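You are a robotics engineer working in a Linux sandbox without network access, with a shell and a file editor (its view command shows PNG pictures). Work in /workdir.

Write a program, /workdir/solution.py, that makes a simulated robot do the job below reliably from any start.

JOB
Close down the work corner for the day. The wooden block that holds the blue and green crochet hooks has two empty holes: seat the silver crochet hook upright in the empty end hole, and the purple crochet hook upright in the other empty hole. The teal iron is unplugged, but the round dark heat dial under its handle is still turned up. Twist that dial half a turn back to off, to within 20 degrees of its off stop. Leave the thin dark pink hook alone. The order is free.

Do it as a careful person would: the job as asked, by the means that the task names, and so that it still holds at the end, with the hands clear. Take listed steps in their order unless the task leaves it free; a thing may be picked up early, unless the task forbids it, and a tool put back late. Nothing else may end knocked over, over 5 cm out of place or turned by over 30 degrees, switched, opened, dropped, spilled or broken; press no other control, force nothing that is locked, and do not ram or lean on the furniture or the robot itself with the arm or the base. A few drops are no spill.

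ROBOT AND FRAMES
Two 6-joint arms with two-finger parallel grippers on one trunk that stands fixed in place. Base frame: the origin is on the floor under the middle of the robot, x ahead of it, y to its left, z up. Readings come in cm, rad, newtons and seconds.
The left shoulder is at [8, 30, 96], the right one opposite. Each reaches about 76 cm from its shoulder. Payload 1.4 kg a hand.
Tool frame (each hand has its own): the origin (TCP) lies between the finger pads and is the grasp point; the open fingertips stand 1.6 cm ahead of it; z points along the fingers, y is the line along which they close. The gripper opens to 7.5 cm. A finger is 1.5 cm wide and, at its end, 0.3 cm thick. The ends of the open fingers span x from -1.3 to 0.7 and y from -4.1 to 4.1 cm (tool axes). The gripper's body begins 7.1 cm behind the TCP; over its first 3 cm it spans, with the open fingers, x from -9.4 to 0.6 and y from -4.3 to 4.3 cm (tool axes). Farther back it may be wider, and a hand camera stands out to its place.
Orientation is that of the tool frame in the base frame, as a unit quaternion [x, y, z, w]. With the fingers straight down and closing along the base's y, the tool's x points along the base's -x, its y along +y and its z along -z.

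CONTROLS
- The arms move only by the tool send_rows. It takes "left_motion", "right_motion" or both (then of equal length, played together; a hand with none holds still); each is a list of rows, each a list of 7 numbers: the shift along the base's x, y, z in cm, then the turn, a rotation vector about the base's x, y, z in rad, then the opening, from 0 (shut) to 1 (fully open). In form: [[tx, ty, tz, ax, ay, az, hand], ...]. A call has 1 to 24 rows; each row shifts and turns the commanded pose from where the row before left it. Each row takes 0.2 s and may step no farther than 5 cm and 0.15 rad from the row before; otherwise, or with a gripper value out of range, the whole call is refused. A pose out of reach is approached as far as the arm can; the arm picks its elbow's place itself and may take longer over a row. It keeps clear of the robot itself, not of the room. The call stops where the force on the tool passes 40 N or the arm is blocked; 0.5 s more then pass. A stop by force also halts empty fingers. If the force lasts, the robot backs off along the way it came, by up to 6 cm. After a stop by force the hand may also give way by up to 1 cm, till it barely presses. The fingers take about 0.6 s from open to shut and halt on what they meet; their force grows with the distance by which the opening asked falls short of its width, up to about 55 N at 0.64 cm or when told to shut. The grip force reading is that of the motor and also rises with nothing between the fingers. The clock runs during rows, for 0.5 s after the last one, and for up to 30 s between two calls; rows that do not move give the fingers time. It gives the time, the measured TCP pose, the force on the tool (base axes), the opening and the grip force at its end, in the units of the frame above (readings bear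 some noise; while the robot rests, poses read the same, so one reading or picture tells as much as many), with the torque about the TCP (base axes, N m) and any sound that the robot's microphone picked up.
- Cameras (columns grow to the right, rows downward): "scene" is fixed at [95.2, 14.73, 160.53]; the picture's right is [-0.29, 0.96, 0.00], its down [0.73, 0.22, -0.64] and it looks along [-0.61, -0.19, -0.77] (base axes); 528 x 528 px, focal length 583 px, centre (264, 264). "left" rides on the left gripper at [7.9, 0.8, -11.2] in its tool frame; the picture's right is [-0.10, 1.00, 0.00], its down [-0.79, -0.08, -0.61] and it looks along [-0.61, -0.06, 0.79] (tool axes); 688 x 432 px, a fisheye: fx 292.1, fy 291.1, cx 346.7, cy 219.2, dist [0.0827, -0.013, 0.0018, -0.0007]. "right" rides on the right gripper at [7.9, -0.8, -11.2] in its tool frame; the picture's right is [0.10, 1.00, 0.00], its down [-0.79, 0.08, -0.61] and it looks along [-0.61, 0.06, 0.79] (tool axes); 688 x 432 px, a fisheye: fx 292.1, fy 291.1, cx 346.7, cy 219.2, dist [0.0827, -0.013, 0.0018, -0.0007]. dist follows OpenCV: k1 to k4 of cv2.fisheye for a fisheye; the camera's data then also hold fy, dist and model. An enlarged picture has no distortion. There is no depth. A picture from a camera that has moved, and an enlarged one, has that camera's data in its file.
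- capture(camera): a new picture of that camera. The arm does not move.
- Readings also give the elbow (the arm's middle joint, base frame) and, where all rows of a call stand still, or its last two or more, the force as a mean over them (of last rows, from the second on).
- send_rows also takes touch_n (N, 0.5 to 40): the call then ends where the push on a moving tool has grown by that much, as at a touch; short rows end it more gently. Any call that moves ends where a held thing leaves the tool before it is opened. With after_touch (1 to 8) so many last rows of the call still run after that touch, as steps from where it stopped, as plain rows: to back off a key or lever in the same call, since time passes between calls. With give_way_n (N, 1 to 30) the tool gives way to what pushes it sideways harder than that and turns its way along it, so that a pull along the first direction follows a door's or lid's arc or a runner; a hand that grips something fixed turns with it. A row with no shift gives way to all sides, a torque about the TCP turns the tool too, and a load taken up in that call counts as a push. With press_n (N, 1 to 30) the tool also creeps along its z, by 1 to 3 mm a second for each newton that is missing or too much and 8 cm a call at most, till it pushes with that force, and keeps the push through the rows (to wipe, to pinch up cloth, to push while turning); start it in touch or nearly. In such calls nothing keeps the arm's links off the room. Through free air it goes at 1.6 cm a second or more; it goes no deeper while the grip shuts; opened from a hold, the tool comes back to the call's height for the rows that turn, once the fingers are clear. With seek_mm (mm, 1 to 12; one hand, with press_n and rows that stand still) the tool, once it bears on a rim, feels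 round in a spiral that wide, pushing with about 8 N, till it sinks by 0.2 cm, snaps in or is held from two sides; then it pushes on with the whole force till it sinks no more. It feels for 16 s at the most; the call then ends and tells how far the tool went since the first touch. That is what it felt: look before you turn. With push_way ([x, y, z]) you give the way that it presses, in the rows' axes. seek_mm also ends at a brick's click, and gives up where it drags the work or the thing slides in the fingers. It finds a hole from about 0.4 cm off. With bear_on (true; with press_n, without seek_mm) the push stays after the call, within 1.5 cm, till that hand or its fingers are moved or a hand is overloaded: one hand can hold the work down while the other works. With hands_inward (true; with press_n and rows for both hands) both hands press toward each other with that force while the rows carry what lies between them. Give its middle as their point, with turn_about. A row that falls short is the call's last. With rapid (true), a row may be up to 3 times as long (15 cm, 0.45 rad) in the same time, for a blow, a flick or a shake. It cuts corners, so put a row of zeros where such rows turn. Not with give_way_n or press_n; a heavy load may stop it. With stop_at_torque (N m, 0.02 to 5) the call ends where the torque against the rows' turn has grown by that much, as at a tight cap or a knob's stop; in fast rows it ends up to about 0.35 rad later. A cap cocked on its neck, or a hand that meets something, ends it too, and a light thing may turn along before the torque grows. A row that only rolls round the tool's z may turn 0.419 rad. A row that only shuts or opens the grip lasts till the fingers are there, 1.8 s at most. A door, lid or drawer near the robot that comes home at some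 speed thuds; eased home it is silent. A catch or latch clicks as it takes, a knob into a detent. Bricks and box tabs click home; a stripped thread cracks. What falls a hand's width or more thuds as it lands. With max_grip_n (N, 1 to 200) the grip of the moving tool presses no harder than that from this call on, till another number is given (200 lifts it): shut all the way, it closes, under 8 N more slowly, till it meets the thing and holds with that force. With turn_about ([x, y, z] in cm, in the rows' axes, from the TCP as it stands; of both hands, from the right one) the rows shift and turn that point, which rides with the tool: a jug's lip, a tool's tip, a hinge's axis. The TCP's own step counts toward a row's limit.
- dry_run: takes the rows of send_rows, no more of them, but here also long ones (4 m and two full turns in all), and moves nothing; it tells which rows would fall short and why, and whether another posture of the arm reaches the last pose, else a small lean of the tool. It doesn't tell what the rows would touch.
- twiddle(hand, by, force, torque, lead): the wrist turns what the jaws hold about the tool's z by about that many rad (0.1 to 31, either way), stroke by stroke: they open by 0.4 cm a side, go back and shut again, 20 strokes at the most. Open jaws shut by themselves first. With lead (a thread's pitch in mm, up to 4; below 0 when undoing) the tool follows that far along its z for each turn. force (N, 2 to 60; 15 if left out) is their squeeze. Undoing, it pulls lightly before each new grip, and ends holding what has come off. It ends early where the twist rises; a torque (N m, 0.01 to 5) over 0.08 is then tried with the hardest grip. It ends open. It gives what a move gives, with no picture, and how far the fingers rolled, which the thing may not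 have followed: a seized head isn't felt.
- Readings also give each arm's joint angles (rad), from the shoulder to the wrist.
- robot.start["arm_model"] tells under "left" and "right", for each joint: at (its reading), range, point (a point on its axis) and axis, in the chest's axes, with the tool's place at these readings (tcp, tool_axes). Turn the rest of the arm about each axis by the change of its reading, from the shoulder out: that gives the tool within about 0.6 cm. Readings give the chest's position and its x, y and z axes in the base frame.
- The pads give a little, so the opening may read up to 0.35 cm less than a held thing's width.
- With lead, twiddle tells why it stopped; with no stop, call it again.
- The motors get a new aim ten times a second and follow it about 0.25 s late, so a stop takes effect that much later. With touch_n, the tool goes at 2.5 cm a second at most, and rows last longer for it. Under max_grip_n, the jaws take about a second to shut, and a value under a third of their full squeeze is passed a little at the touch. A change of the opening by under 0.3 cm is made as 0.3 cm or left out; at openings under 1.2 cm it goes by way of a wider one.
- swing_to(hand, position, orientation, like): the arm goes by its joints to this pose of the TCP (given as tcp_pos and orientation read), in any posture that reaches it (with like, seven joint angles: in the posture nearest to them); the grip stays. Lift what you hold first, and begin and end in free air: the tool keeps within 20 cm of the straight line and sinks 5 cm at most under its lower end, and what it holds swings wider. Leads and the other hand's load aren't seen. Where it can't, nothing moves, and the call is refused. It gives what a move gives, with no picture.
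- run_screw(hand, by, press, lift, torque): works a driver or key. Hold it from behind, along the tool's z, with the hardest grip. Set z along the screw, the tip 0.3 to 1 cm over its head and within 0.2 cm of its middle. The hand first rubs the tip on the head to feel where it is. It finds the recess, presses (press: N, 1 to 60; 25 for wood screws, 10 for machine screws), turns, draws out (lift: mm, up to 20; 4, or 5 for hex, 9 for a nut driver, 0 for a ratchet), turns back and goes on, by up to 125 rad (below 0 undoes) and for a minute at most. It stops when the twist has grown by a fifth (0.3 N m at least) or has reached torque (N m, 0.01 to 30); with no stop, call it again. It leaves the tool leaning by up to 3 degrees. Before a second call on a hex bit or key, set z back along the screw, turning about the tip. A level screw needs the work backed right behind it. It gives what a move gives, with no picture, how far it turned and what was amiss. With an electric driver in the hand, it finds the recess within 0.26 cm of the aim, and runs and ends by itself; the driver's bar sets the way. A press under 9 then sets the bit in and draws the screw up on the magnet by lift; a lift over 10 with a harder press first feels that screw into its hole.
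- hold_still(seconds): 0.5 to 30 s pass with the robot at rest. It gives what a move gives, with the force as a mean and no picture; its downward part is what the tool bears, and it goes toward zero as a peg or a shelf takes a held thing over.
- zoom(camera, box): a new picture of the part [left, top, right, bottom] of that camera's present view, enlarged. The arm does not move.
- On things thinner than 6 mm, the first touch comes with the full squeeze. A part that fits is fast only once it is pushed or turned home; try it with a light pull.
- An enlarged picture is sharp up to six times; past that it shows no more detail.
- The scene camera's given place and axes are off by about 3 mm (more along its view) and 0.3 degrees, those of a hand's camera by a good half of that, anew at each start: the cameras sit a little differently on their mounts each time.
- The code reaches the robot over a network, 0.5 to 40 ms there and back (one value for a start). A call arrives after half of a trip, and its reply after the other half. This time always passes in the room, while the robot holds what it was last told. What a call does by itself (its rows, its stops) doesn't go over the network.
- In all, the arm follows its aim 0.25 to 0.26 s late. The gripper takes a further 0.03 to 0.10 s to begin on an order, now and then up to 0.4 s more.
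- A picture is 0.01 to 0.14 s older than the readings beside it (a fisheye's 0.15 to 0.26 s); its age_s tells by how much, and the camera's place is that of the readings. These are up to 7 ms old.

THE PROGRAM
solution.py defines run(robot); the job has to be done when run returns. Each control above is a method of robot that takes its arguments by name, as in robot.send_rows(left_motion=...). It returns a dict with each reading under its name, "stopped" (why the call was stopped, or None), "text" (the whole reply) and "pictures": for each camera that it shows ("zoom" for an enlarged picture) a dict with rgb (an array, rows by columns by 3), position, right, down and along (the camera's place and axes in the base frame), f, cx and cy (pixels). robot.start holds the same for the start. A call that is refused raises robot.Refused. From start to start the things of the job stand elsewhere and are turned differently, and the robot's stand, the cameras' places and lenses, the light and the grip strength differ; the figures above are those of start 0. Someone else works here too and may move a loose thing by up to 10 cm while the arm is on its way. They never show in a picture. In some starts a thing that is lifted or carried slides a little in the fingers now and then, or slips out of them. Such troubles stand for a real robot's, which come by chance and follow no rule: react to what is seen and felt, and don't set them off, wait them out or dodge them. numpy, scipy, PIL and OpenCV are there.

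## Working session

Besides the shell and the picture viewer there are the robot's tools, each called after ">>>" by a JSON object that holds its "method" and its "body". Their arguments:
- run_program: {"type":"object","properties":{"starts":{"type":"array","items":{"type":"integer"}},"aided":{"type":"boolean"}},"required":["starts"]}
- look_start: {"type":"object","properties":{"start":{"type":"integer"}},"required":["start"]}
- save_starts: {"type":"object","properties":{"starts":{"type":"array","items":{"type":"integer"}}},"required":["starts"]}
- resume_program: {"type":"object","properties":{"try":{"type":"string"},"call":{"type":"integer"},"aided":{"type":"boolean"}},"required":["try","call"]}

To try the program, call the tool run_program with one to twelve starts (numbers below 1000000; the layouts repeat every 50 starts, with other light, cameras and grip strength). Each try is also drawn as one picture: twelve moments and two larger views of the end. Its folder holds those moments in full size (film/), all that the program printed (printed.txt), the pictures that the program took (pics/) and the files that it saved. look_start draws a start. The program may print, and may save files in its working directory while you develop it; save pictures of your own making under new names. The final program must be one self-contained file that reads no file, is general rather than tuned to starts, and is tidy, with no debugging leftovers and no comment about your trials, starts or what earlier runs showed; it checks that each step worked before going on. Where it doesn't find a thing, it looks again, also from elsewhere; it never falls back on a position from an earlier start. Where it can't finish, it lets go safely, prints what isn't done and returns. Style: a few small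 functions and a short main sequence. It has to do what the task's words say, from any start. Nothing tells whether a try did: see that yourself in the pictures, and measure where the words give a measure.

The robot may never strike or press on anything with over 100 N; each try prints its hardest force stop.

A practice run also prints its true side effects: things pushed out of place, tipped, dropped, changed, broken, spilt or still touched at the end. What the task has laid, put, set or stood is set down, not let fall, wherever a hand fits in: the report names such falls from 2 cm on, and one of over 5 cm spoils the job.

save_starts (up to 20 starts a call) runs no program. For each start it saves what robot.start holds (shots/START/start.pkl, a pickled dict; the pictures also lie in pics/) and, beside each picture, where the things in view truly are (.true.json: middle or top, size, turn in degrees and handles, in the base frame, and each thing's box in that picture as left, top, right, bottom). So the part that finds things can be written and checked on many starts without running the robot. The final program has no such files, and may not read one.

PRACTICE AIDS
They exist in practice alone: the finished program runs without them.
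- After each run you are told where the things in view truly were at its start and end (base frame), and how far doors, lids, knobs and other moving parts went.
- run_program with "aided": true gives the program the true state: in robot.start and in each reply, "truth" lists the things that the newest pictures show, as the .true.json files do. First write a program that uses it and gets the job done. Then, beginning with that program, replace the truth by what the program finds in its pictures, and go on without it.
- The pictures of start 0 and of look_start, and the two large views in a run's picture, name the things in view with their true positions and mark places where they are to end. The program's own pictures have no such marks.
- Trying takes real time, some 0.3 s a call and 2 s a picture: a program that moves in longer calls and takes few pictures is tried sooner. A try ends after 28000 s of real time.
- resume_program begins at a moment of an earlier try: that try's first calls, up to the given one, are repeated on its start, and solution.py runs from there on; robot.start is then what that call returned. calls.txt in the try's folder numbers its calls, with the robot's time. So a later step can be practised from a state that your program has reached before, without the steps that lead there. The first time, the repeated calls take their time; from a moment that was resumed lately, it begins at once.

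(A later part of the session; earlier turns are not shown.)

```bash
cd /workdir && ls && wc -l solution.py && cat final.sh && sed -n 1,330p solution.py
```

```text
build.sh
dbg.py
dev.py
dl.sh
e1.py
e2.py
e3.py
e4.py
e5.py
e6.py
e7.py
e8.py
ed.py
ev.sh
final.sh
keep_022.py
keep_026.py
keep_027.py
lg.sh
lib0.py
mont.py
my
pics
pr.sh
runs
shots
sol.py
solution.py
src
start0
t.py
t10.py
t11.py
t12.py
t13.py
t14.py
t15.py
t16.py
t17.py
t18.py
t19.py
t20.py
t21.py
t22.py
t23.py
t24.py
t25.py
t26.py
t9.py
tr.py
1081 solution.py
cd /workdir; cat src/*.py | grep -v '#DEBUG' | sed -e :a -e '/^\n*$/{$d;N;ba' -e '}' > solution.py
"""Turn the iron's heat dial off and stand the purple and silver crochet hooks in their block.

Lengths are in cm. A pose is a 4 x 4 matrix in the base frame. The arms' readings are a few
degrees off, so every fine move is measured in a picture from the hand that makes it.
"""
from contextlib import contextmanager, suppress

import cv2
import numpy as np
from scipy import ndimage
from scipy.optimize import least_squares
from scipy.spatial import ConvexHull
from scipy.spatial.transform import Rotation

UP = np.array([0.0, 0.0, 1.0])
TABLE = 74.0
TABLE_COLOUR = np.array([228.0, 220.0, 209.0])


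class Setback(Exception):
    """A step did not work out; it may be tried again after a fresh look."""


# ---------------------------------------------------------------- geometry

def unit(v):
    return np.asarray(v, float) / np.linalg.norm(v, axis=-1, keepdims=True)


def heading(angle):
    return np.array([np.cos(angle), np.sin(angle), 0.0])


def frame(origin, z, x):
    """The pose at origin with that z axis, and its x axis as near to x as can be."""
    z = unit(z)
    y = unit(np.cross(z, x))
    return np.vstack([np.column_stack([np.cross(y, z), y, z, origin]), [0, 0, 0, 1]])


def place(pose, points):
    return np.asarray(points, float) @ pose[:3, :3].T + pose[:3, 3]


def shift(by):
    return frame(by, UP, heading(0))


def turn(rotvec, about=(0, 0, 0)):
    motion = np.eye(4)
    motion[:3, :3] = Rotation.from_rotvec(rotvec).as_matrix()
    return shift(about) @ motion @ shift(-np.asarray(about))


def between(a, b):
    """The shift and the rotation vector that lead from pose a to pose b."""
    return b[:3, 3] - a[:3, 3], Rotation.from_matrix(b[:3, :3] @ a[:3, :3].T).as_rotvec()


def project(cam, points):
    x, y, z = (np.dot(np.asarray(points) - cam["position"], cam[k]) for k in ("right", "down", "along"))
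    if cam.get("model") == "fisheye":
        off_axis = np.hypot(x, y) + 1e-9
        angle = np.arctan2(off_axis, z)
        scale = angle * np.polyval([*cam["dist"][::-1], 1], angle ** 2) / off_axis
    else:
        scale = 1 / np.maximum(z, 0.1)
    return np.stack([cam["cx"] + cam["f"] * x * scale, cam["cy"] + cam.get("fy", cam["f"]) * y * scale], -1)


def moved_camera(cam, motion):
    axes = {k: motion[:3, :3] @ cam[k] for k in ("right", "down", "along")}
    return dict(cam, position=place(motion, cam["position"]), **axes)


# ---------------------------------------------------------------- the arms

class Arm:
    """One arm: its kinematics, its commanded pose (aim), its moves and its camera."""

    UPPER, FORE, FORE_BEND, LINK = 26.4, 25.23, 0.2403, 7.38
    WRIST = np.array([-4.33, 0.0, -16.69])
    LIMITS = np.array([[-2.5, -1.53, 0.55, -1.53, -1.53, -2.05], [2.5, 2.05, 3.05, 1.53, 1.53, 2.05]])
    STIFFNESS = np.array([8000, 8000, 8000, 1000, 1000, 1000])  # N cm per rad
    SLACK = 2.7  # how far the aim may move before the joints' friction lets the hand follow
    WIDEST = 7.5

    def __init__(self, robot, side):
        self.robot, self.side, self.reply = robot, side, robot.start
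        self.base = np.array([6.0, 30.0 if side == "left" else -30.0, 96.0])
        self.aim, self.opening = self.pose, min(self.width, self.WIDEST)
        self.held = self.latest = self.block = None
        self.gains = 1.0

    @property
    def pose(self):
        axes = Rotation.from_quat(self.reply[self.side + "_orientation"]).as_matrix()
        return frame(self.reply[self.side + "_tcp_pos"], axes[:, 2], axes[:, 0])

    @property
    def width(self):
        return max(self.reply[self.side + "_gripper_width"], 0.0)

    @property
    def strain(self):
        return np.linalg.norm(between(self.pose, self.aim)[0])

    def joints(self, pose):
        """The joint angles for a pose; out of reach, the elbow comes out straight."""
        wrist = place(pose, self.WRIST) - self.base
        yaw = np.arctan2(wrist[1], wrist[0])
        out, side, x, z = heading(yaw), heading(yaw + np.pi / 2), pose[:3, 0], pose[:3, 2]
        pitch = np.arctan2(z @ out, z[2]) % (2 * np.pi)
        link = out * np.sin(pitch) + UP * np.cos(pitch)
        unrolled = np.cross(side, link)
        roll = np.arctan2(np.cross(unrolled, x) @ z, unrolled @ x)
        r, h = wrist @ out - self.LINK * np.sin(pitch) - 2, wrist[2] - self.LINK * np.cos(pitch)
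        bend = np.arccos(np.clip((r * r + h * h - self.UPPER ** 2 - self.FORE ** 2)
                                 / (2 * self.UPPER * self.FORE), -1, 1))
        shoulder = np.arctan2(r, h) - np.arctan2(self.FORE * np.sin(bend), self.UPPER + self.FORE * np.cos(bend))
        elbow = bend + self.FORE_BEND
        return np.array([yaw, shoulder, elbow, pitch - shoulder - elbow, np.arcsin(z @ side), roll])

    def chain(self, q):
        """The tool's pose for these joint angles, and each joint's point and axis."""
        out, side = heading(q[0]), heading(q[0] + np.pi / 2)
        upper, fore, link = (out * np.sin(a) + UP * np.cos(a) for a in np.cumsum(q[1:4]) - [0, self.FORE_BEND, 0])
        points = np.cumsum([self.base, 2 * out, self.UPPER * upper, self.FORE * fore, self.LINK * link, 0 * UP], 0)
        unrolled, z = np.cross(side, link), link * np.cos(q[4]) + side * np.sin(q[4])
        x = unrolled * np.cos(q[5]) + np.cross(z, unrolled) * np.sin(q[5])
        return frame(points[-1], z, x) @ shift(-self.WRIST), points, np.array([UP, side, side, side, -unrolled, z])

    def leeway(self, pose):
        """How far (rad) the joints stay from their ends at a pose."""
        q = self.joints(pose)
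        return min(*(q - self.LIMITS[0]), *(self.LIMITS[1] - q))

    def pressing(self, pose, point, force):
        """The aim at which the soft joints, held at pose, push with force at that point."""
        q = self.joints(pose)
        _, points, axes = self.chain(q)
        return self.chain(q + np.cross(axes, point - points) @ force / self.STIFFNESS)[0]

    def move(self, *poses, step=2.5, **options):
        """Go through the poses on straight lines, step cm a row at most, and come to rest."""
        rows, grip = [], self.opening / self.WIDEST
        for pose in poses:
            way, twist = between(self.aim, pose)
            count = int(max(np.linalg.norm(way) / step, np.linalg.norm(twist) / 0.13)) + 1
            rows += [[*map(float, way / count), *map(float, twist / count), grip]] * count
            self.aim = pose
        rows.append([0, 0, 0, 0, 0, 0, grip])
        for first in range(0, len(rows), 24):
            self.reply = self.robot.send_rows(**{self.side + "_motion": rows[first:first + 24]}, **options)
            if self.reply["stopped"] or "short by" in self.reply["text"]:
                self.aim = self.pose
                raise Setback(f"the {self.side} arm stopped: {self.reply['stopped'] or 'out of reach'}")

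    def grip(self, opening, **options):
        self.opening = float(opening)
        self.move(self.aim, **options)

    def nudge(self, pose):
        """Move the aim on by as much as the readings, which trail it, are off the pose."""
        way, twist = between(self.pose, pose)
        self.move(shift(way) @ turn(twist, self.aim[:3, 3]) @ self.aim, step=1)

    def settle(self, pose, within=0.12):
        """Nudge the hand until it is at the pose, or until something holds it back."""
        for _ in range(10):
            way, twist = between(self.pose, pose)
            if np.linalg.norm(way) + 5 * np.linalg.norm(twist) < within or self.strain > self.SLACK:
                break
            self.nudge(pose)

    def sink(self, depth, step):
        """Lower the hand straight down in steps; where something holds it up, ease off. Gives how far it went."""
        start, free_aim, sunk = self.pose, self.aim, 0.0
        while sunk < depth - step / 2:
            if free_aim[2, 3] - self.aim[2, 3] > (1.1 if sunk > 0.5 else self.SLACK):
                self.move(shift(-0.4 * UP) @ free_aim)
                break
            self.nudge(shift(-(sunk + step) * UP) @ start)
            before, sunk = sunk, start[2, 3] - self.pose[2, 3]
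            free_aim = self.aim if sunk > before + 0.4 * step else free_aim
        return sunk

    def route(self, pose, height=0.0):
        """Poses within the joints' ranges on a way to pose, which first rises to that height and keeps it."""
        corners = [self.aim, *(shift(max(height - end[2, 3], 0) * UP) @ end for end in (self.aim, pose)), pose]
        corners = [np.r_[np.clip(self.joints(corner), *self.LIMITS), corner[:3, 3]] for corner in corners]
        way = []
        for a, b in zip(corners, corners[1:]):
            count = np.linalg.norm((b - a) * [14, 14, 9, 9, 9, 9, 0.2, 0.2, 0.2])
            for *q, x, y, z in np.linspace(a, b, int(np.ceil(count)) + 1)[1:]:
                hand = self.chain(q)[0]
                hand[:3, 3] = x, y, z
                way.append(self.chain(np.clip(self.joints(hand), *self.LIMITS))[0])
        return way

    def camera(self, pose):
        motion = pose @ np.linalg.inv(Arm(self.robot, self.side).pose)
        return moved_camera(self.robot.start["pictures"][self.side], motion)

    def picture(self):
        """A wide picture of the table, by whose top this and all later pictures are cleared of their colour cast."""
        cam = self.robot.capture(camera=self.side)["pictures"][self.side]
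        rgb = smooth(cam["rgb"], 2).reshape(-1, 3)
        rgb = rgb[rgb.max(1) < 245]
        self.gains = TABLE_COLOUR / np.median(rgb[rgb.min(1) >= np.percentile(rgb.min(1), 88)], axis=0)
        return dict(cam, rgb=np.float32(cam["rgb"] * self.gains))

    def close_up(self, points):
        """An enlarged picture that takes in the points."""
        cam = self.camera(self.pose)
        size = np.array(cam["rgb"].shape[1::-1])
        pixels = np.clip(project(cam, points), 0, size)
        half = np.maximum(np.ptp(pixels, axis=0), 115) / 2
        middle = np.clip((pixels.min(0) + pixels.max(0)) / 2, half, size - half)
        box = [float(v) for v in (*(middle - half), *(middle + half))]
        cam = self.robot.zoom(camera=self.side, box=box)["pictures"]["zoom"]
        self.latest = dict(cam, rgb=np.float32(cam["rgb"] * self.gains))
        return self.latest


def around(point, radius):
    return point + radius * np.vstack([np.eye(3), -np.eye(3)])


def leaning(point, lean, azimuth=0.0):
    """The hand at a point, its fingers leaning from straight down toward that azimuth."""
    return frame(point, np.sin(lean) * heading(azimuth) - np.cos(lean) * UP, -heading(azimuth))


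# ---------------------------------------------------------------- reading pictures

CELL = 0.2
GRID = np.stack(np.meshgrid(np.arange(18, 80, CELL), np.arange(-55, 65, CELL), [TABLE], indexing="ij"), -1)[:, :, 0]
COMPASS = np.array([heading(a)[:2] for a in np.radians(np.arange(0, 360, 5))])


def sample(image, pixels):
    pixels = np.atleast_2d(pixels).astype(np.float32)
    pixels = pixels[None] if pixels.ndim == 2 else pixels
    return cv2.remap(image.astype(np.float32), pixels, None, cv2.INTER_LINEAR, borderMode=cv2.BORDER_REPLICATE)


def seen_at(cam, points):
    """The colours that a picture shows at a grid of points."""
    return sample(smooth(cam["rgb"], 0.7), project(cam, points))


def in_view(cam, pixels, border=4):
    return np.all((pixels > border) & (pixels < np.array(cam["rgb"].shape[1::-1]) - border), axis=-1)


def smooth(image, sigma):
    return cv2.GaussianBlur(image.astype(np.float32), (0, 0), sigma)


def morph(image, operation, size):
    disc = cv2.getStructuringElement(cv2.MORPH_ELLIPSE, (int(size) | 1,) * 2)
    return cv2.morphologyEx(image.astype(np.float32), operation, disc).astype(image.dtype)


def coloured(rgb, colour):
    r, g, b = np.moveaxis(rgb + 4.0, -1, 0)
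    return {"wood": lambda: (r > 1.12 * g) & (r < 1.58 * g) & (g > 1.35 * b) & (g > 35),
            "pale wood": lambda: (r > 1.12 * g) & (r < 1.58 * g) & (g > 1.18 * b) & (r > 1.42 * b) & (g > 35),
            "teal": lambda: (g > 1.12 * r) & (b > 0.85 * g) & (b < 1.12 * g) & (g > 40),
            "dark teal": lambda: (g > 1.9 * r) & (b > 0.8 * g) & (b < 1.2 * g),
            "purple": lambda: (b > 1.3 * g) & (r > 1.12 * g) & (b > 0.95 * r) & (b > 35),
            "blue": lambda: (b > 1.35 * r) & (b > 1.1 * g) & (g > r),
            "green": lambda: (g > 1.25 * r) & (g > 1.3 * b),
            "silver": lambda: np.maximum(np.maximum(r, g), b) < 1.35 * np.minimum(np.minimum(r, g), b)}[colour]()


def blobs(mask):
    """The connected parts of a mask, the largest few first."""
    labels, _ = ndimage.label(mask)
    return [labels == i + 1 for i in np.argsort(-np.bincount(labels.ravel())[1:])[:8]]


def extent(mask):
    """How far a mask reaches in each direction of the compass (pixels)."""
    return (cv2.convexHull(cv2.findNonZero(mask.astype(np.uint8)))[:, 0] @ COMPASS.T).max(0) + 0.5


def edge_strength(image, pixels, normals, offsets):
    """The relative change of colour across the normals, at these offsets from the pixels."""
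    across = normals[:, None]
    spots = pixels[:, None] + across * offsets[:, None]
    ahead, behind = (sum(sample(image, spots + way * across + k * across[..., ::-1] * [1, -1]) for k in (-2, 0, 2))
                     for way in (1, -1))
    return np.linalg.norm(np.log((ahead + 60) / (behind + 60)), axis=-1)


def drawn(cam, pose, points, ways):
    """The pixels of points on the edges of a thing, and the normals there of these edges, which run those ways."""
    pixels = project(cam, place(pose, points))
    return pixels, unit(project(cam, place(pose, points + 0.1 * ways)) - pixels)[:, ::-1] * [1, -1]


def fit_edges(cam, outline, guess, leash, reaches):
    """Fit outline(x) -> (pixels, normals) to a picture's edges; gives x and the share that fits."""
    image, x = smooth(cam["rgb"], 0.9), np.array(guess, float)
    for reach in reaches:
        pixels, normals = outline(x)
        offsets = np.arange(-reach, reach + 0.1, 0.25)
        strength = edge_strength(image, pixels, normals, offsets)
        found = pixels + normals * offsets[(strength * (1 - 0.3 * (offsets / reach) ** 2)).argmax(1), None]
        shown = in_view(cam, pixels)
        clear = shown & (strength.max(1) > 0.04)
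        fit = least_squares(lambda x: np.r_[((outline(x)[0] - found) * normals).sum(1)[clear], (x - guess) / leash],
                            x, loss="cauchy", f_scale=reach / 4, x_scale=leash, max_nfev=25)
        x = fit.x
    return x, np.sum(np.abs(fit.fun[:-len(x)]) < 1.5) / max(shown.sum(), len(shown) / 2)


# ---------------------------------------------------------------- the dial
# Its frame lies in the middle of its top, with x across the iron and away from the robot.

DIAL_HEIGHT = 8.4
DIAL_SHAPE = np.array([[*way * radius, z] for radius, z in ((2.0, -0.8), (1.93, 0.0), (1.78, 0.2)) for way in COMPASS])
DIAL_VIEWS = {"far": ([-12, -3, 11], 0.85), "near": ([-5, -1.5, 4], 0.65), "close": ([-1.8, -1, 2], 0.5)}
FINGER_CORNER = np.array([0.5, 0.3, 1.6])


def guess_dial(cam):
    """A rough pose of the dial: the dark round spot on the largest teal patch."""
```

```bash
cd /workdir && sed -n 330,720p solution.py
```

```text
    """A rough pose of the dial: the dark round spot on the largest teal patch."""
    plan = seen_at(cam, GRID + DIAL_HEIGHT * UP)
    for iron in blobs(morph(coloured(plan, "teal"), cv2.MORPH_OPEN, 1.4 / CELL))[:1]:
        for spot in blobs(morph(iron & coloured(plan, "dark teal"), cv2.MORPH_OPEN, 1 / CELL))[:1]:
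            if iron.sum() * CELL ** 2 > 90 and 4 < spot.sum() * CELL ** 2 < 30:
                across = np.linalg.eigh(np.cov(GRID[iron][:, :2].T))[1][:, 0]
                return frame(GRID[spot].mean(0) + DIAL_HEIGHT * UP, UP, [*across * np.sign(across[0]), 0])
    raise Setback("the dial is not in view")


def refit_dial(cam, dial):
    """The dial's pose in a close-up, from a rough one."""
    def pose(x):
        return frame(x[:3], [x[3], x[4], 1], dial[:3, 0])

    def outline(x):
        pixels = project(cam, place(pose(x), DIAL_SHAPE))
        return pixels[(pixels @ COMPASS.T).argmax(0)], COMPASS

    rgb = smooth(cam["rgb"], 1.5)
    body = np.median(np.append(rgb[coloured(rgb, "teal"), 0], 0))
    dark = (rgb[..., 0] < 0.65 * body) & (rgb[..., 1] > 1.2 * rgb[..., 0])
    for spot in blobs(morph(morph(dark, cv2.MORPH_CLOSE, 5), cv2.MORPH_OPEN, 15))[:2]:
        reach = extent(spot) + 1.5
        rough = least_squares(lambda x: (outline([*x, 0, 0])[0] * COMPASS).sum(1) - reach, dial[:3, 3]).x
        x, share = fit_edges(cam, outline, [*rough, 0, 0], np.array([1, 1, 1, 0.05, 0.05]), (12, 7, 4))
        if share > 0.5 and np.linalg.norm(x[:3] - dial[:3, 3]) < 9:
            return pose(x)
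    raise Setback("the dial is not where it was expected")


def pointer_angle(cam, dial):
    """Where the dial's white pointer points, in degrees."""
    angles = np.arange(0, 360, 2)
    spots = [[heading(a) * radius + 0.2 * UP for radius in np.linspace(0.7, 1.5, 9)] for a in np.radians(angles)]
    red, green, _ = np.moveaxis(seen_at(cam, place(dial, spots)), -1, 0)
    white = ndimage.gaussian_filter1d((red > 0.8 * np.maximum(green, np.median(green))).mean(1), 2, mode="wrap")
    if white.max() < 0.3:
        raise Setback("the dial's pointer is not in view")
    return angles[white.argmax()]


def reaching_under(dial, point, pitch=0.5):
    """The hand lying on its side under the handle, a corner of its shut fingers at that point of the dial."""
    slant = frame(point, np.cos(pitch) * heading(0.28) - np.sin(pitch) * UP, heading(0.28 - np.pi / 2))
    return dial @ slant @ turn(0.26 * UP) @ shift(-FINGER_CORNER)


def look_at_dial(arm, dial, view):
    point, pitch = DIAL_VIEWS[view]
    arm.move(reaching_under(dial, point, pitch))
    return refit_dial(arm.close_up(around(dial[:3, 3], 3 + np.linalg.norm(point) / 3)), dial)


def fingertip(arm, dial, degrees, height, force=0.0, lead=0.0):
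    """The aim that has the fingertip that far along a stroke near the dial's rim, bearing down with that force."""
    outward = heading(np.radians(230 + degrees))
    point = 1.45 * outward + [lead, 0, height]
    return arm.pressing(reaching_under(dial, point), place(dial, point), -force * dial[:3, :3] @ (UP + outward / 12))


def stroke_dial(arm, dial, degrees, force):
    """Bear on the dial's top with a fingertip and push it counter-clockwise by about that much.

    A fingertip that sinks too deep is on the rounded rim: the dial is farther from the camera than it looked.
    """
    away, farther = unit(dial[:3, 3] - arm.latest["position"]), 0.1
    for _ in range(5):
        dial = shift(farther * away) @ dial
        arm.move(fingertip(arm, dial, 0, 0.7), step=1)
        arm.settle(fingertip(arm, dial, 0, 0.7), 0.2)
        arm.move(fingertip(arm, dial, 0, -0.5), fingertip(arm, dial, 0, -0.5, force), step=0.5)
        depth = -place(np.linalg.inv(dial) @ arm.pose, FINGER_CORNER)[2]
        on_top, farther = depth < 0.5, min(depth - 0.25, 0.4)
        if on_top:
            arm.move(*(fingertip(arm, dial, part, -0.5, force, 0.8) for part in np.linspace(0, degrees, 6)), step=0.4)
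        arm.move(arm.pose, shift(max(depth + 0.6, 1) * UP) @ arm.pose, step=1)
        if on_top:
            return
    raise Setback("the fingertip does not find the dial's top")


def turn_dial_off(arm, room):
    """Stroke the dial until its pointer has gone half way round from where it was first seen."""
    def turn_seen():
        room.dial_at_first = room.dial_at_first or (dial[:2, 3], pointer_angle(arm.latest, dial))
        return (pointer_angle(arm.latest, dial) - room.dial_at_first[1] + 90) % 360 - 90

    dial, turned = search(arm, room, guess_dial), -90
    room.dial = dial
    arm.grip(0, max_grip_n=20)
    arm.move(*arm.route(reaching_under(dial, *DIAL_VIEWS["far"])), step=5)
    try:
        dial = look_at_dial(arm, look_at_dial(arm, dial, "far"), "near")
        for force in (5, 5, 5, 6, 6, 7, 7, 8, 8):
            dial = look_at_dial(arm, dial, "close")
            before, turned = turned, turn_seen()
            if turned > 174 or 166 < turned < before + 5:
                dial = look_at_dial(arm, dial, "near")
                if 166 < turn_seen() < 200:
                    return
            elif np.linalg.norm(dial[:2, 3] - room.dial_at_first[0]) > 2.8:
                raise Setback("the iron slides on the table")
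            else:
                stroke_dial(arm, dial, min(190 - turned, 66), force)
        raise Setback("the dial does not follow the fingertip")
    finally:
        arm.move(reaching_under(dial, *DIAL_VIEWS["far"]))


# ---------------------------------------------------------------- the block
# Its frame lies in the middle of its top, with x toward the empty end hole.

BLOCK = np.array([16.0, 6.0, 5.5])
BLOCK_CORNERS = np.array([[x, y, z] for x in (-0.5, 0.5) for y in (-0.5, 0.5) for z in (0, -1)]) * BLOCK
HOLES = {"blue": -6.0, "green": -2.0, "purple": 2.0, "silver": 6.0}
HOLE_WIDTH, HOLE_DEPTH = 1.3, 4.5


def block_edges(eye):
    """Points on the block's edges as seen from eye, and the edges' directions."""
    square = np.array([[1, 1, 0], [-1, 1, 0], [-1, -1, 0], [1, -1, 0], [1, 1, 0]]) / 2
    top, drop = square * BLOCK, -BLOCK[2] * UP
    facing = [(eye - (a + b) / 2) @ (a + b) > 0 for a, b in zip(top, top[1:])]
    lines = []
    for i in range(4):
        lines += [(top[i], top[i + 1])] + [square[i:i + 2] * HOLE_WIDTH + [x, 0, 0] for x in HOLES.values()]
        lines += [(top[i] + drop, top[i + 1] + drop)] if facing[i] else []
        lines += [(top[i], top[i] + drop)] if facing[i] != facing[i - 1] else []
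    pairs = [(a + t * (b - a), unit(b - a)) for a, b in lines
             for t in np.linspace(0, 1, int(np.linalg.norm(b - a) / 0.4) + 2)[1:-1]]
    return np.swapaxes(pairs, 0, 1)


def refit_block(cam, block, reaches=(10, 6, 3)):
    """The block's pose in a picture, from a pose near it."""
    points, ways = block_edges(place(np.linalg.inv(block), cam["position"]))

    def outline(x):
        return drawn(cam, block @ shift(x[:3]) @ turn(x[3:]), points, ways)

    x, share = fit_edges(cam, outline, np.zeros(6), np.array([1, 1, 1, 0.03, 0.03, 0.03]), reaches)
    if share < 0.68:
        raise Setback("the block is not where it was expected")
    return block @ shift(x[:3]) @ turn(x[3:])


def track_block(cam, block):
    """The block's pose in a close-up that may show only a part of it, from a pose some degrees off."""
    def pose(x):
        return shift(x[:3]) @ turn(x[3:] / 20, cam["position"]) @ block

    def misfit(x):
        sides = ConvexHull(project(cam, place(pose(x), BLOCK_CORNERS))).equations
        return np.r_[(rim @ sides[:, :2].T + sides[:, 2]).max(1), 3 * x]

    wood = morph(morph(coloured(smooth(cam["rgb"], 1.5), "pale wood"), cv2.MORPH_OPEN, 7), cv2.MORPH_CLOSE, 25)
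    for patch in blobs(morph(wood, cv2.MORPH_OPEN, 61))[:2]:
        rim, x = np.argwhere(patch & ndimage.binary_dilation(~wood, iterations=2))[::9, ::-1], np.zeros(6)
        for scale in (30, 10, 3):
            x = least_squares(misfit, x, loss="cauchy", f_scale=scale, max_nfev=15).x
        with suppress(Setback):
            return refit_block(cam, pose(x), (8, 5, 3))
    return refit_block(cam, block, (20, 12, 6, 3))


def guess_block(cam):
    """A rough pose of the block: that of the wood-coloured patch which has its outline."""
    wood = coloured(smooth(cam["rgb"], 1), "wood")
    plan = sample(wood, project(cam, GRID + BLOCK[2] / 2 * UP)) > 0.5
    best, block = 0.35, None
    for patch in blobs(morph(morph(plan, cv2.MORPH_OPEN, 0.6 / CELL), cv2.MORPH_CLOSE, 2.6 / CELL)):
        if not 50 < patch.sum() * CELL ** 2 < 500:
            continue
        spots = GRID[patch] + BLOCK[2] / 2 * UP
        middle, reach = spots.mean(0) + BLOCK[2] / 2 * UP, (project(cam, spots) @ COMPASS.T).max(0)
        scale = np.linalg.norm(middle - cam["position"]) / cam["f"]

        def pose(x):
            return frame(middle + x[:3], UP, heading(x[3]))

        def misfit(x):
            return np.r_[((project(cam, place(pose(x), BLOCK_CORNERS)) @ COMPASS.T).max(0) - reach) * scale, x[2] / 20]

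        for yaw in np.arange(4) * np.pi / 4:
            fit = least_squares(misfit, [0, 0, 0, yaw], loss="soft_l1", f_scale=0.2, max_nfev=30)
            if np.abs(fit.fun).mean() < best and abs(fit.x[2]) < 7:
                best, block = np.abs(fit.fun).mean(), pose(fit.x)
    if block is None:
        raise Setback("the block is not in view")
    return block


def standing_share(cam, block, colour, hole):
    """How much of the space over a hole shows that colour, height by height."""
    heights, across = np.linspace(0.5, 7, 20), np.linspace(-1.9, 1.9, 39)
    spots = place(block, [[[hole + a, 0, h] for a in across] for h in heights])
    return coloured(seen_at(cam, spots), colour).any(1).mean()


def find_block(cam):
    block = refit_block(cam, guess_block(cam), (0.012 * cam["f"] + 4, 0.006 * cam["f"] + 4, 5, 3))
    shares = [sum(standing_share(cam, block, c, way * HOLES[c]) for c in ("blue", "green")) for way in (1, -1)]
    if abs(shares[0] - shares[1]) < 0.5:
        raise Setback("the blue and green hooks are not in view")
    return block if shares[0] > shares[1] else block @ turn(np.pi * UP)


def levelling(block, hand):
    """The motion about the hand that stands the block, as its camera sees it, level on the table."""
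    motion = turn(np.cross(block[:3, 2], UP), hand[:3, 3])
    return shift((TABLE + BLOCK[2] - (motion @ block)[2, 3]) * UP) @ motion


# ---------------------------------------------------------------- finding a hook
# Its frame lies at its butt, with x toward its head.

HOOK_LENGTH = 14.9
HOOK_MIDDLE = np.array([HOOK_LENGTH / 2, 0, 0])
HOOK_AXIS = np.outer(np.linspace(0, 2, 11), HOOK_MIDDLE)
HOOK_RADIUS = {"purple": 0.4, "silver": 0.45}


def lying(middle, toward_head):
    return frame(middle, UP, toward_head) @ shift(-HOOK_MIDDLE)


def hook_signs(plan, colour):
    """How much each cell of a plan view looks like a part of that hook: thin, and darker than the bright table."""
    shade = np.log(plan + 8)
    ground = morph(shade, cv2.MORPH_CLOSE, 1.8 / CELL)
    dip, bright = ground - shade, ground.min(-1)
    on_table = bright > np.percentile(bright, 95) - 0.5
    if colour == "purple":
        return np.clip(np.minimum(dip[..., 1] - dip[..., 0], dip[..., 0] - dip[..., 2]) / 0.08, 0, 1) * on_table
    return np.clip(dip.mean(-1) / 0.2, 0, 1) * (morph(np.ptp(dip, axis=-1), cv2.MORPH_DILATE, 1 / CELL) < 0.16) * on_table


def rod_places(signs):
    """For each cell, how well a free-lying rod of a hook's size with its middle there fits, and at which angle."""
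    u, v = np.meshgrid(*[np.arange(-int(10 / CELL), int(10 / CELL) + 1) * CELL] * 2, indexing="ij")
    angles, scores = np.radians(np.arange(0, 180, 5)), []
    for angle in angles:
        along, across = np.abs(u * np.cos(angle) + v * np.sin(angle)), np.abs(v * np.cos(angle) - u * np.sin(angle))
        rod = (along < HOOK_LENGTH / 2) & (across < 0.5)
        beside, beyond = (along < HOOK_LENGTH / 2) & (np.abs(across - 1.1) < 0.35), (np.abs(along - 8.7) < 1) & (across < 0.5)
        scores.append(cv2.filter2D(signs, -1, rod / rod.sum() - beside / beside.sum() - 0.5 * beyond / beyond.sum()))
    return smooth(np.max(scores, 0), 1), angles[np.argmax(scores, 0)]


def guess_hooks(cam, colour, block):
    """Rough poses of what may be that hook on the table, the likeliest first."""
    spots = GRID + HOOK_RADIUS[colour] * UP
    signs = hook_signs(seen_at(cam, spots), colour) * in_view(cam, project(cam, spots))
    scores, angles = rod_places(signs)
    peaks = np.argwhere((scores == ndimage.maximum_filter(scores, int(9 / CELL))) & (scores > 0.12))
    remote = np.linalg.norm(np.maximum(np.abs(GRID - block[:3, 3] - [-12, 4, 0]) - [13, 22, 9], 0), axis=-1)
    peaks = sorted(map(tuple, peaks), key=lambda p: min(remote[p] / 8, 0.5) - scores[p])
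    return [lying(spots[p], heading(angles[p])) for p in peaks[:4]]


def hook_patterns(along):
    """Places of the butt and head on a line; for each, where lengthwise streaks and crosswise marks belong."""
    ends = np.array([[middle - half, middle + half] for middle in np.arange(-3.6, 3.7, 0.15)
                     for half in HOOK_LENGTH / 2 * np.outer([1, -1], np.arange(0.9, 1.15, 0.02)).ravel()])
    s = (along - ends[:, :1]) / (ends[:, 1:] - ends[:, :1]) * HOOK_LENGTH

    def part(*stretches):
        inside = sum(np.clip(np.minimum(s - a, b - s) / 0.2, 0, 1) for a, b in stretches)
        return inside / np.maximum(inside.sum(1, keepdims=True), 1)

    streaks = part((0, HOOK_LENGTH)) + part((0, 1.2), (13.7, HOOK_LENGTH)) - 2 * part((-1.5, 0), (HOOK_LENGTH, 16.4))
    marks = part((8.6, 10.6)) + part((13.5, 15)) + part((-0.2, 0.4)) / 2 - 2.5 * part((0.7, 7.6))
    return ends, np.hstack([streaks, marks]) / 4.5


def strip(cam, line, along, across):
    """The pixels of a grid in the x-y plane of a pose."""
    return project(cam, place(line, np.stack(np.meshgrid(along, across, [0]), -1)[:, :, 0]))


def hook_texture(cam, line, colour, along, across):
    """The lengthwise streaks and the crosswise marks of that hook's colour on a strip round a line."""
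    pixels = strip(cam, line, along, across)
    rgb = sample(cam["rgb"], pixels)
    own = coloured(smooth(rgb, 2), colour) & in_view(cam, pixels)
    shade = np.log(rgb.mean(-1) + 20)
    streaks = np.abs(ndimage.gaussian_filter(shade, (1.2, 3), order=(2, 0))) / 0.012
    marks = np.abs(ndimage.gaussian_filter(shade, (1.2, 1.5), order=(0, 1))) / 0.03
    return [ndimage.uniform_filter1d(np.minimum(sign, 1) * own, 17, axis=0)[::2, ::2] for sign in (streaks, marks)]


def refit_hook(cam, hook, colour, least_score):
    """The pose of a lying hook in a close-up, from a rough one whose ends may be swapped."""
    along, across = np.arange(-12, 12, 0.05), np.arange(-4.5, 4.5, 0.05)
    (ends, patterns), found = hook_patterns(along[::2]), []
    for angle in np.radians(np.arange(-16, 17, 2)):
        line = hook @ shift(HOOK_MIDDLE) @ turn(angle * UP)
        scores = np.hstack(hook_texture(cam, line, colour, along, across)) @ patterns.T
        row, column = np.unravel_index(scores.argmax(), scores.shape)
        found.append((scores.max(), place(line, [[end, across[2 * row], 0] for end in ends[column]])))
    score, (butt, head) = max(found, key=lambda entry: entry[0])
    if score < least_score:
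        raise Setback(f"the {colour} hook is not where it was expected")
    return lying((butt + head) / 2, head - butt)


# ---------------------------------------------------------------- sighting an upright hook

def upright(block, colour, height=0.0, back=0.0):
    """A hook standing with its butt that high over its hole, and that far back toward the robot."""
    ahead = block[:3, :3] @ heading(np.sign(block[0, 1]) * np.pi / 2 - 0.2)
    return frame(place(block, [HOLES[colour], 0, height]) - back * ahead, -ahead, block[:3, 2])


def guess_shaft(cam, hook, colour, lengthwise, sideways):
    """The best match for a hook's butt end that near a pose, at the same distance from the camera, and its score."""
    along, across = np.arange(-1 - lengthwise, 4 + lengthwise, 0.05), np.arange(-0.55 - sideways, 0.55 + sideways, 0.025)
    butt, axis, image, found = hook[:3, 3], hook[:3, 0], smooth(cam["rgb"], 0.8), []
    for angle in np.linspace(-1, 1, 21) * min(sideways / 5, 0.3):
        line = frame(butt, np.cross(axis, np.cross(cam["position"] - butt, axis)), axis) @ turn(angle * UP, [3, 0, 0])
        rgb = sample(image, strip(cam, line, along, across))
        own = ndimage.uniform_filter1d(1.0 * coloured(rgb, colour), 21, axis=0)
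        sides, ends = (np.linalg.norm(ndimage.gaussian_filter(np.log(rgb + 20), (1.6, 0.8, 0), order), axis=-1) / step
                       for order, step in (((1, 0, 0), 0.025), ((0, 1, 0), 0.05)))
        sides, ends = np.clip(sides - 2 * ends, 0, 0.6), ndimage.uniform_filter1d(np.minimum(ends, 1), 21, axis=0)
        for half in np.round(HOOK_RADIUS[colour] / 0.025 * np.array([0.85, 0.97, 1.1])).astype(int):
            sums = np.cumsum((np.roll(sides, half, 0) + np.roll(sides, -half, 0)) * own - ends / 2, 1)
            scores = (sums[:, 100:] - sums[:, 20:-80]) / 80 - (sums[:, 20:-80] - sums[:, :-100]) / 60 + ends[:, 20:-80] / 5
            row, column = np.unravel_index(scores.argmax(), scores.shape)
            found.append((line @ shift([along[column + 20], across[row], 0]), scores.max()))
    return max(found, key=lambda entry: entry[1])


def find_shaft(cam, hook, colour, *reach):
    def pose(x):
        return line @ shift([0, x[0], 0]) @ turn(x[1] * UP, [3, 0, 0])

    def outline(x):
        sides = np.array([[a, side * (x[2] + x[3] * (a - 3)), 0] for a in np.arange(0.4, 4.7, 0.15) for side in (-1, 1)])
        return drawn(cam, pose(x), sides, heading(0))

    line, score = guess_shaft(cam, hook, colour, *reach)
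    if score < 0.6:
        raise Setback(f"the {colour} hook's shaft is not where it was expected")
    return pose(fit_edges(cam, outline, [0, 0, HOOK_RADIUS[colour], 0], np.array([0.2, 0.05, 0.05, 0.005]), (4, 2.5))[0])


def triangulate(cams, hook, colour, with_butt):
    """A held hook's pose from its own hand's view and a side view. Near the wood, which it mirrors, its butt is unclear."""
    lines = [find_shaft(cam, hook, colour, 3 if with_butt else 1.5, sideways) for cam, sideways in zip(cams, (0.4, 2))]
    rays = [unit(line[:3, 3] - cam["position"]) for line, cam in zip(lines, cams)]
    normals = [unit(np.cross(ray, line[:3, 0])) for ray, line in zip(rays, lines)]
    axis = unit(np.cross(*normals) * np.linalg.det([*normals, hook[:3, 0]]))
    offsets = [normal @ line[:3, 3] for normal, line in zip(normals, lines)]
    ends = zip(np.cross(rays, normals), lines) if with_butt else [(axis, hook)]
    butts = [np.linalg.solve([*normals, normal], [*offsets, normal @ end[:3, 3]]) for normal, end in ends]
    return frame(min(butts, key=axis.dot), np.cross(axis, hook[:3, 1]), axis)


# ---------------------------------------------------------------- the room

LOOKOUTS = {"left": [([28, 16, 108], 0.28, 0), ([30, 30, 106], 0.4, -0.2), ([27, 7, 106], 0.48, 0.15), ([36, 14, 108], 0.5, 0)],
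            "right": [([29, -26, 106], 0.42, 0), ([27, -20, 108], 0.3, 0), ([32, -34, 104], 0.55, 0.2)]}


class Room:
    """What has been seen so far: the block, the iron, and a height map of the other things on the table."""

    def __init__(self):
        self.block = self.dial = self.dial_at_first = None
        self.brought, self.setbacks = set(), 0
        self.heights = np.zeros(GRID.shape[:2])
        self.elbow_room = np.zeros(GRID.shape[:2])

    def chart(self, cam, hook):
        """Map the table from a picture, but for this hook. Thin things count as low, the rest as tall as the block."""
        pixels = project(cam, GRID)
        shade = np.log(seen_at(cam, GRID) + 8)
        shade -= np.median(shade[shade.min(-1) >= np.percentile(shade.min(-1), 90)], axis=0)
        ground = morph(shade, cv2.MORPH_CLOSE, 1.8 / CELL)
        bare = (ground.mean(-1) > -0.5) & (np.ptp(ground, axis=-1) < 0.13) & in_view(cam, pixels)
        edge = np.percentile(GRID[blobs(morph(bare, cv2.MORPH_OPEN, 7 / CELL))[0], 0], 0.5)
        own = np.linalg.norm(GRID[:, :, None] - place(hook, HOOK_AXIS), axis=-1).min(-1) < 2
        thin = ((ground - shade).mean(-1) > 0.15) & ~own
        self.heights = np.where(bare, 1.2 * thin, BLOCK[2]) * (GRID[..., 0] > edge + 2.5)
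        self.elbow_room = ndimage.distance_transform_edt((GRID[..., 0] > edge) & bare & ~thin) * CELL

    def under(self, chart, points):
        return sample(chart, ((points - GRID[0, 0]) / CELL)[:, 1::-1])[0]
```

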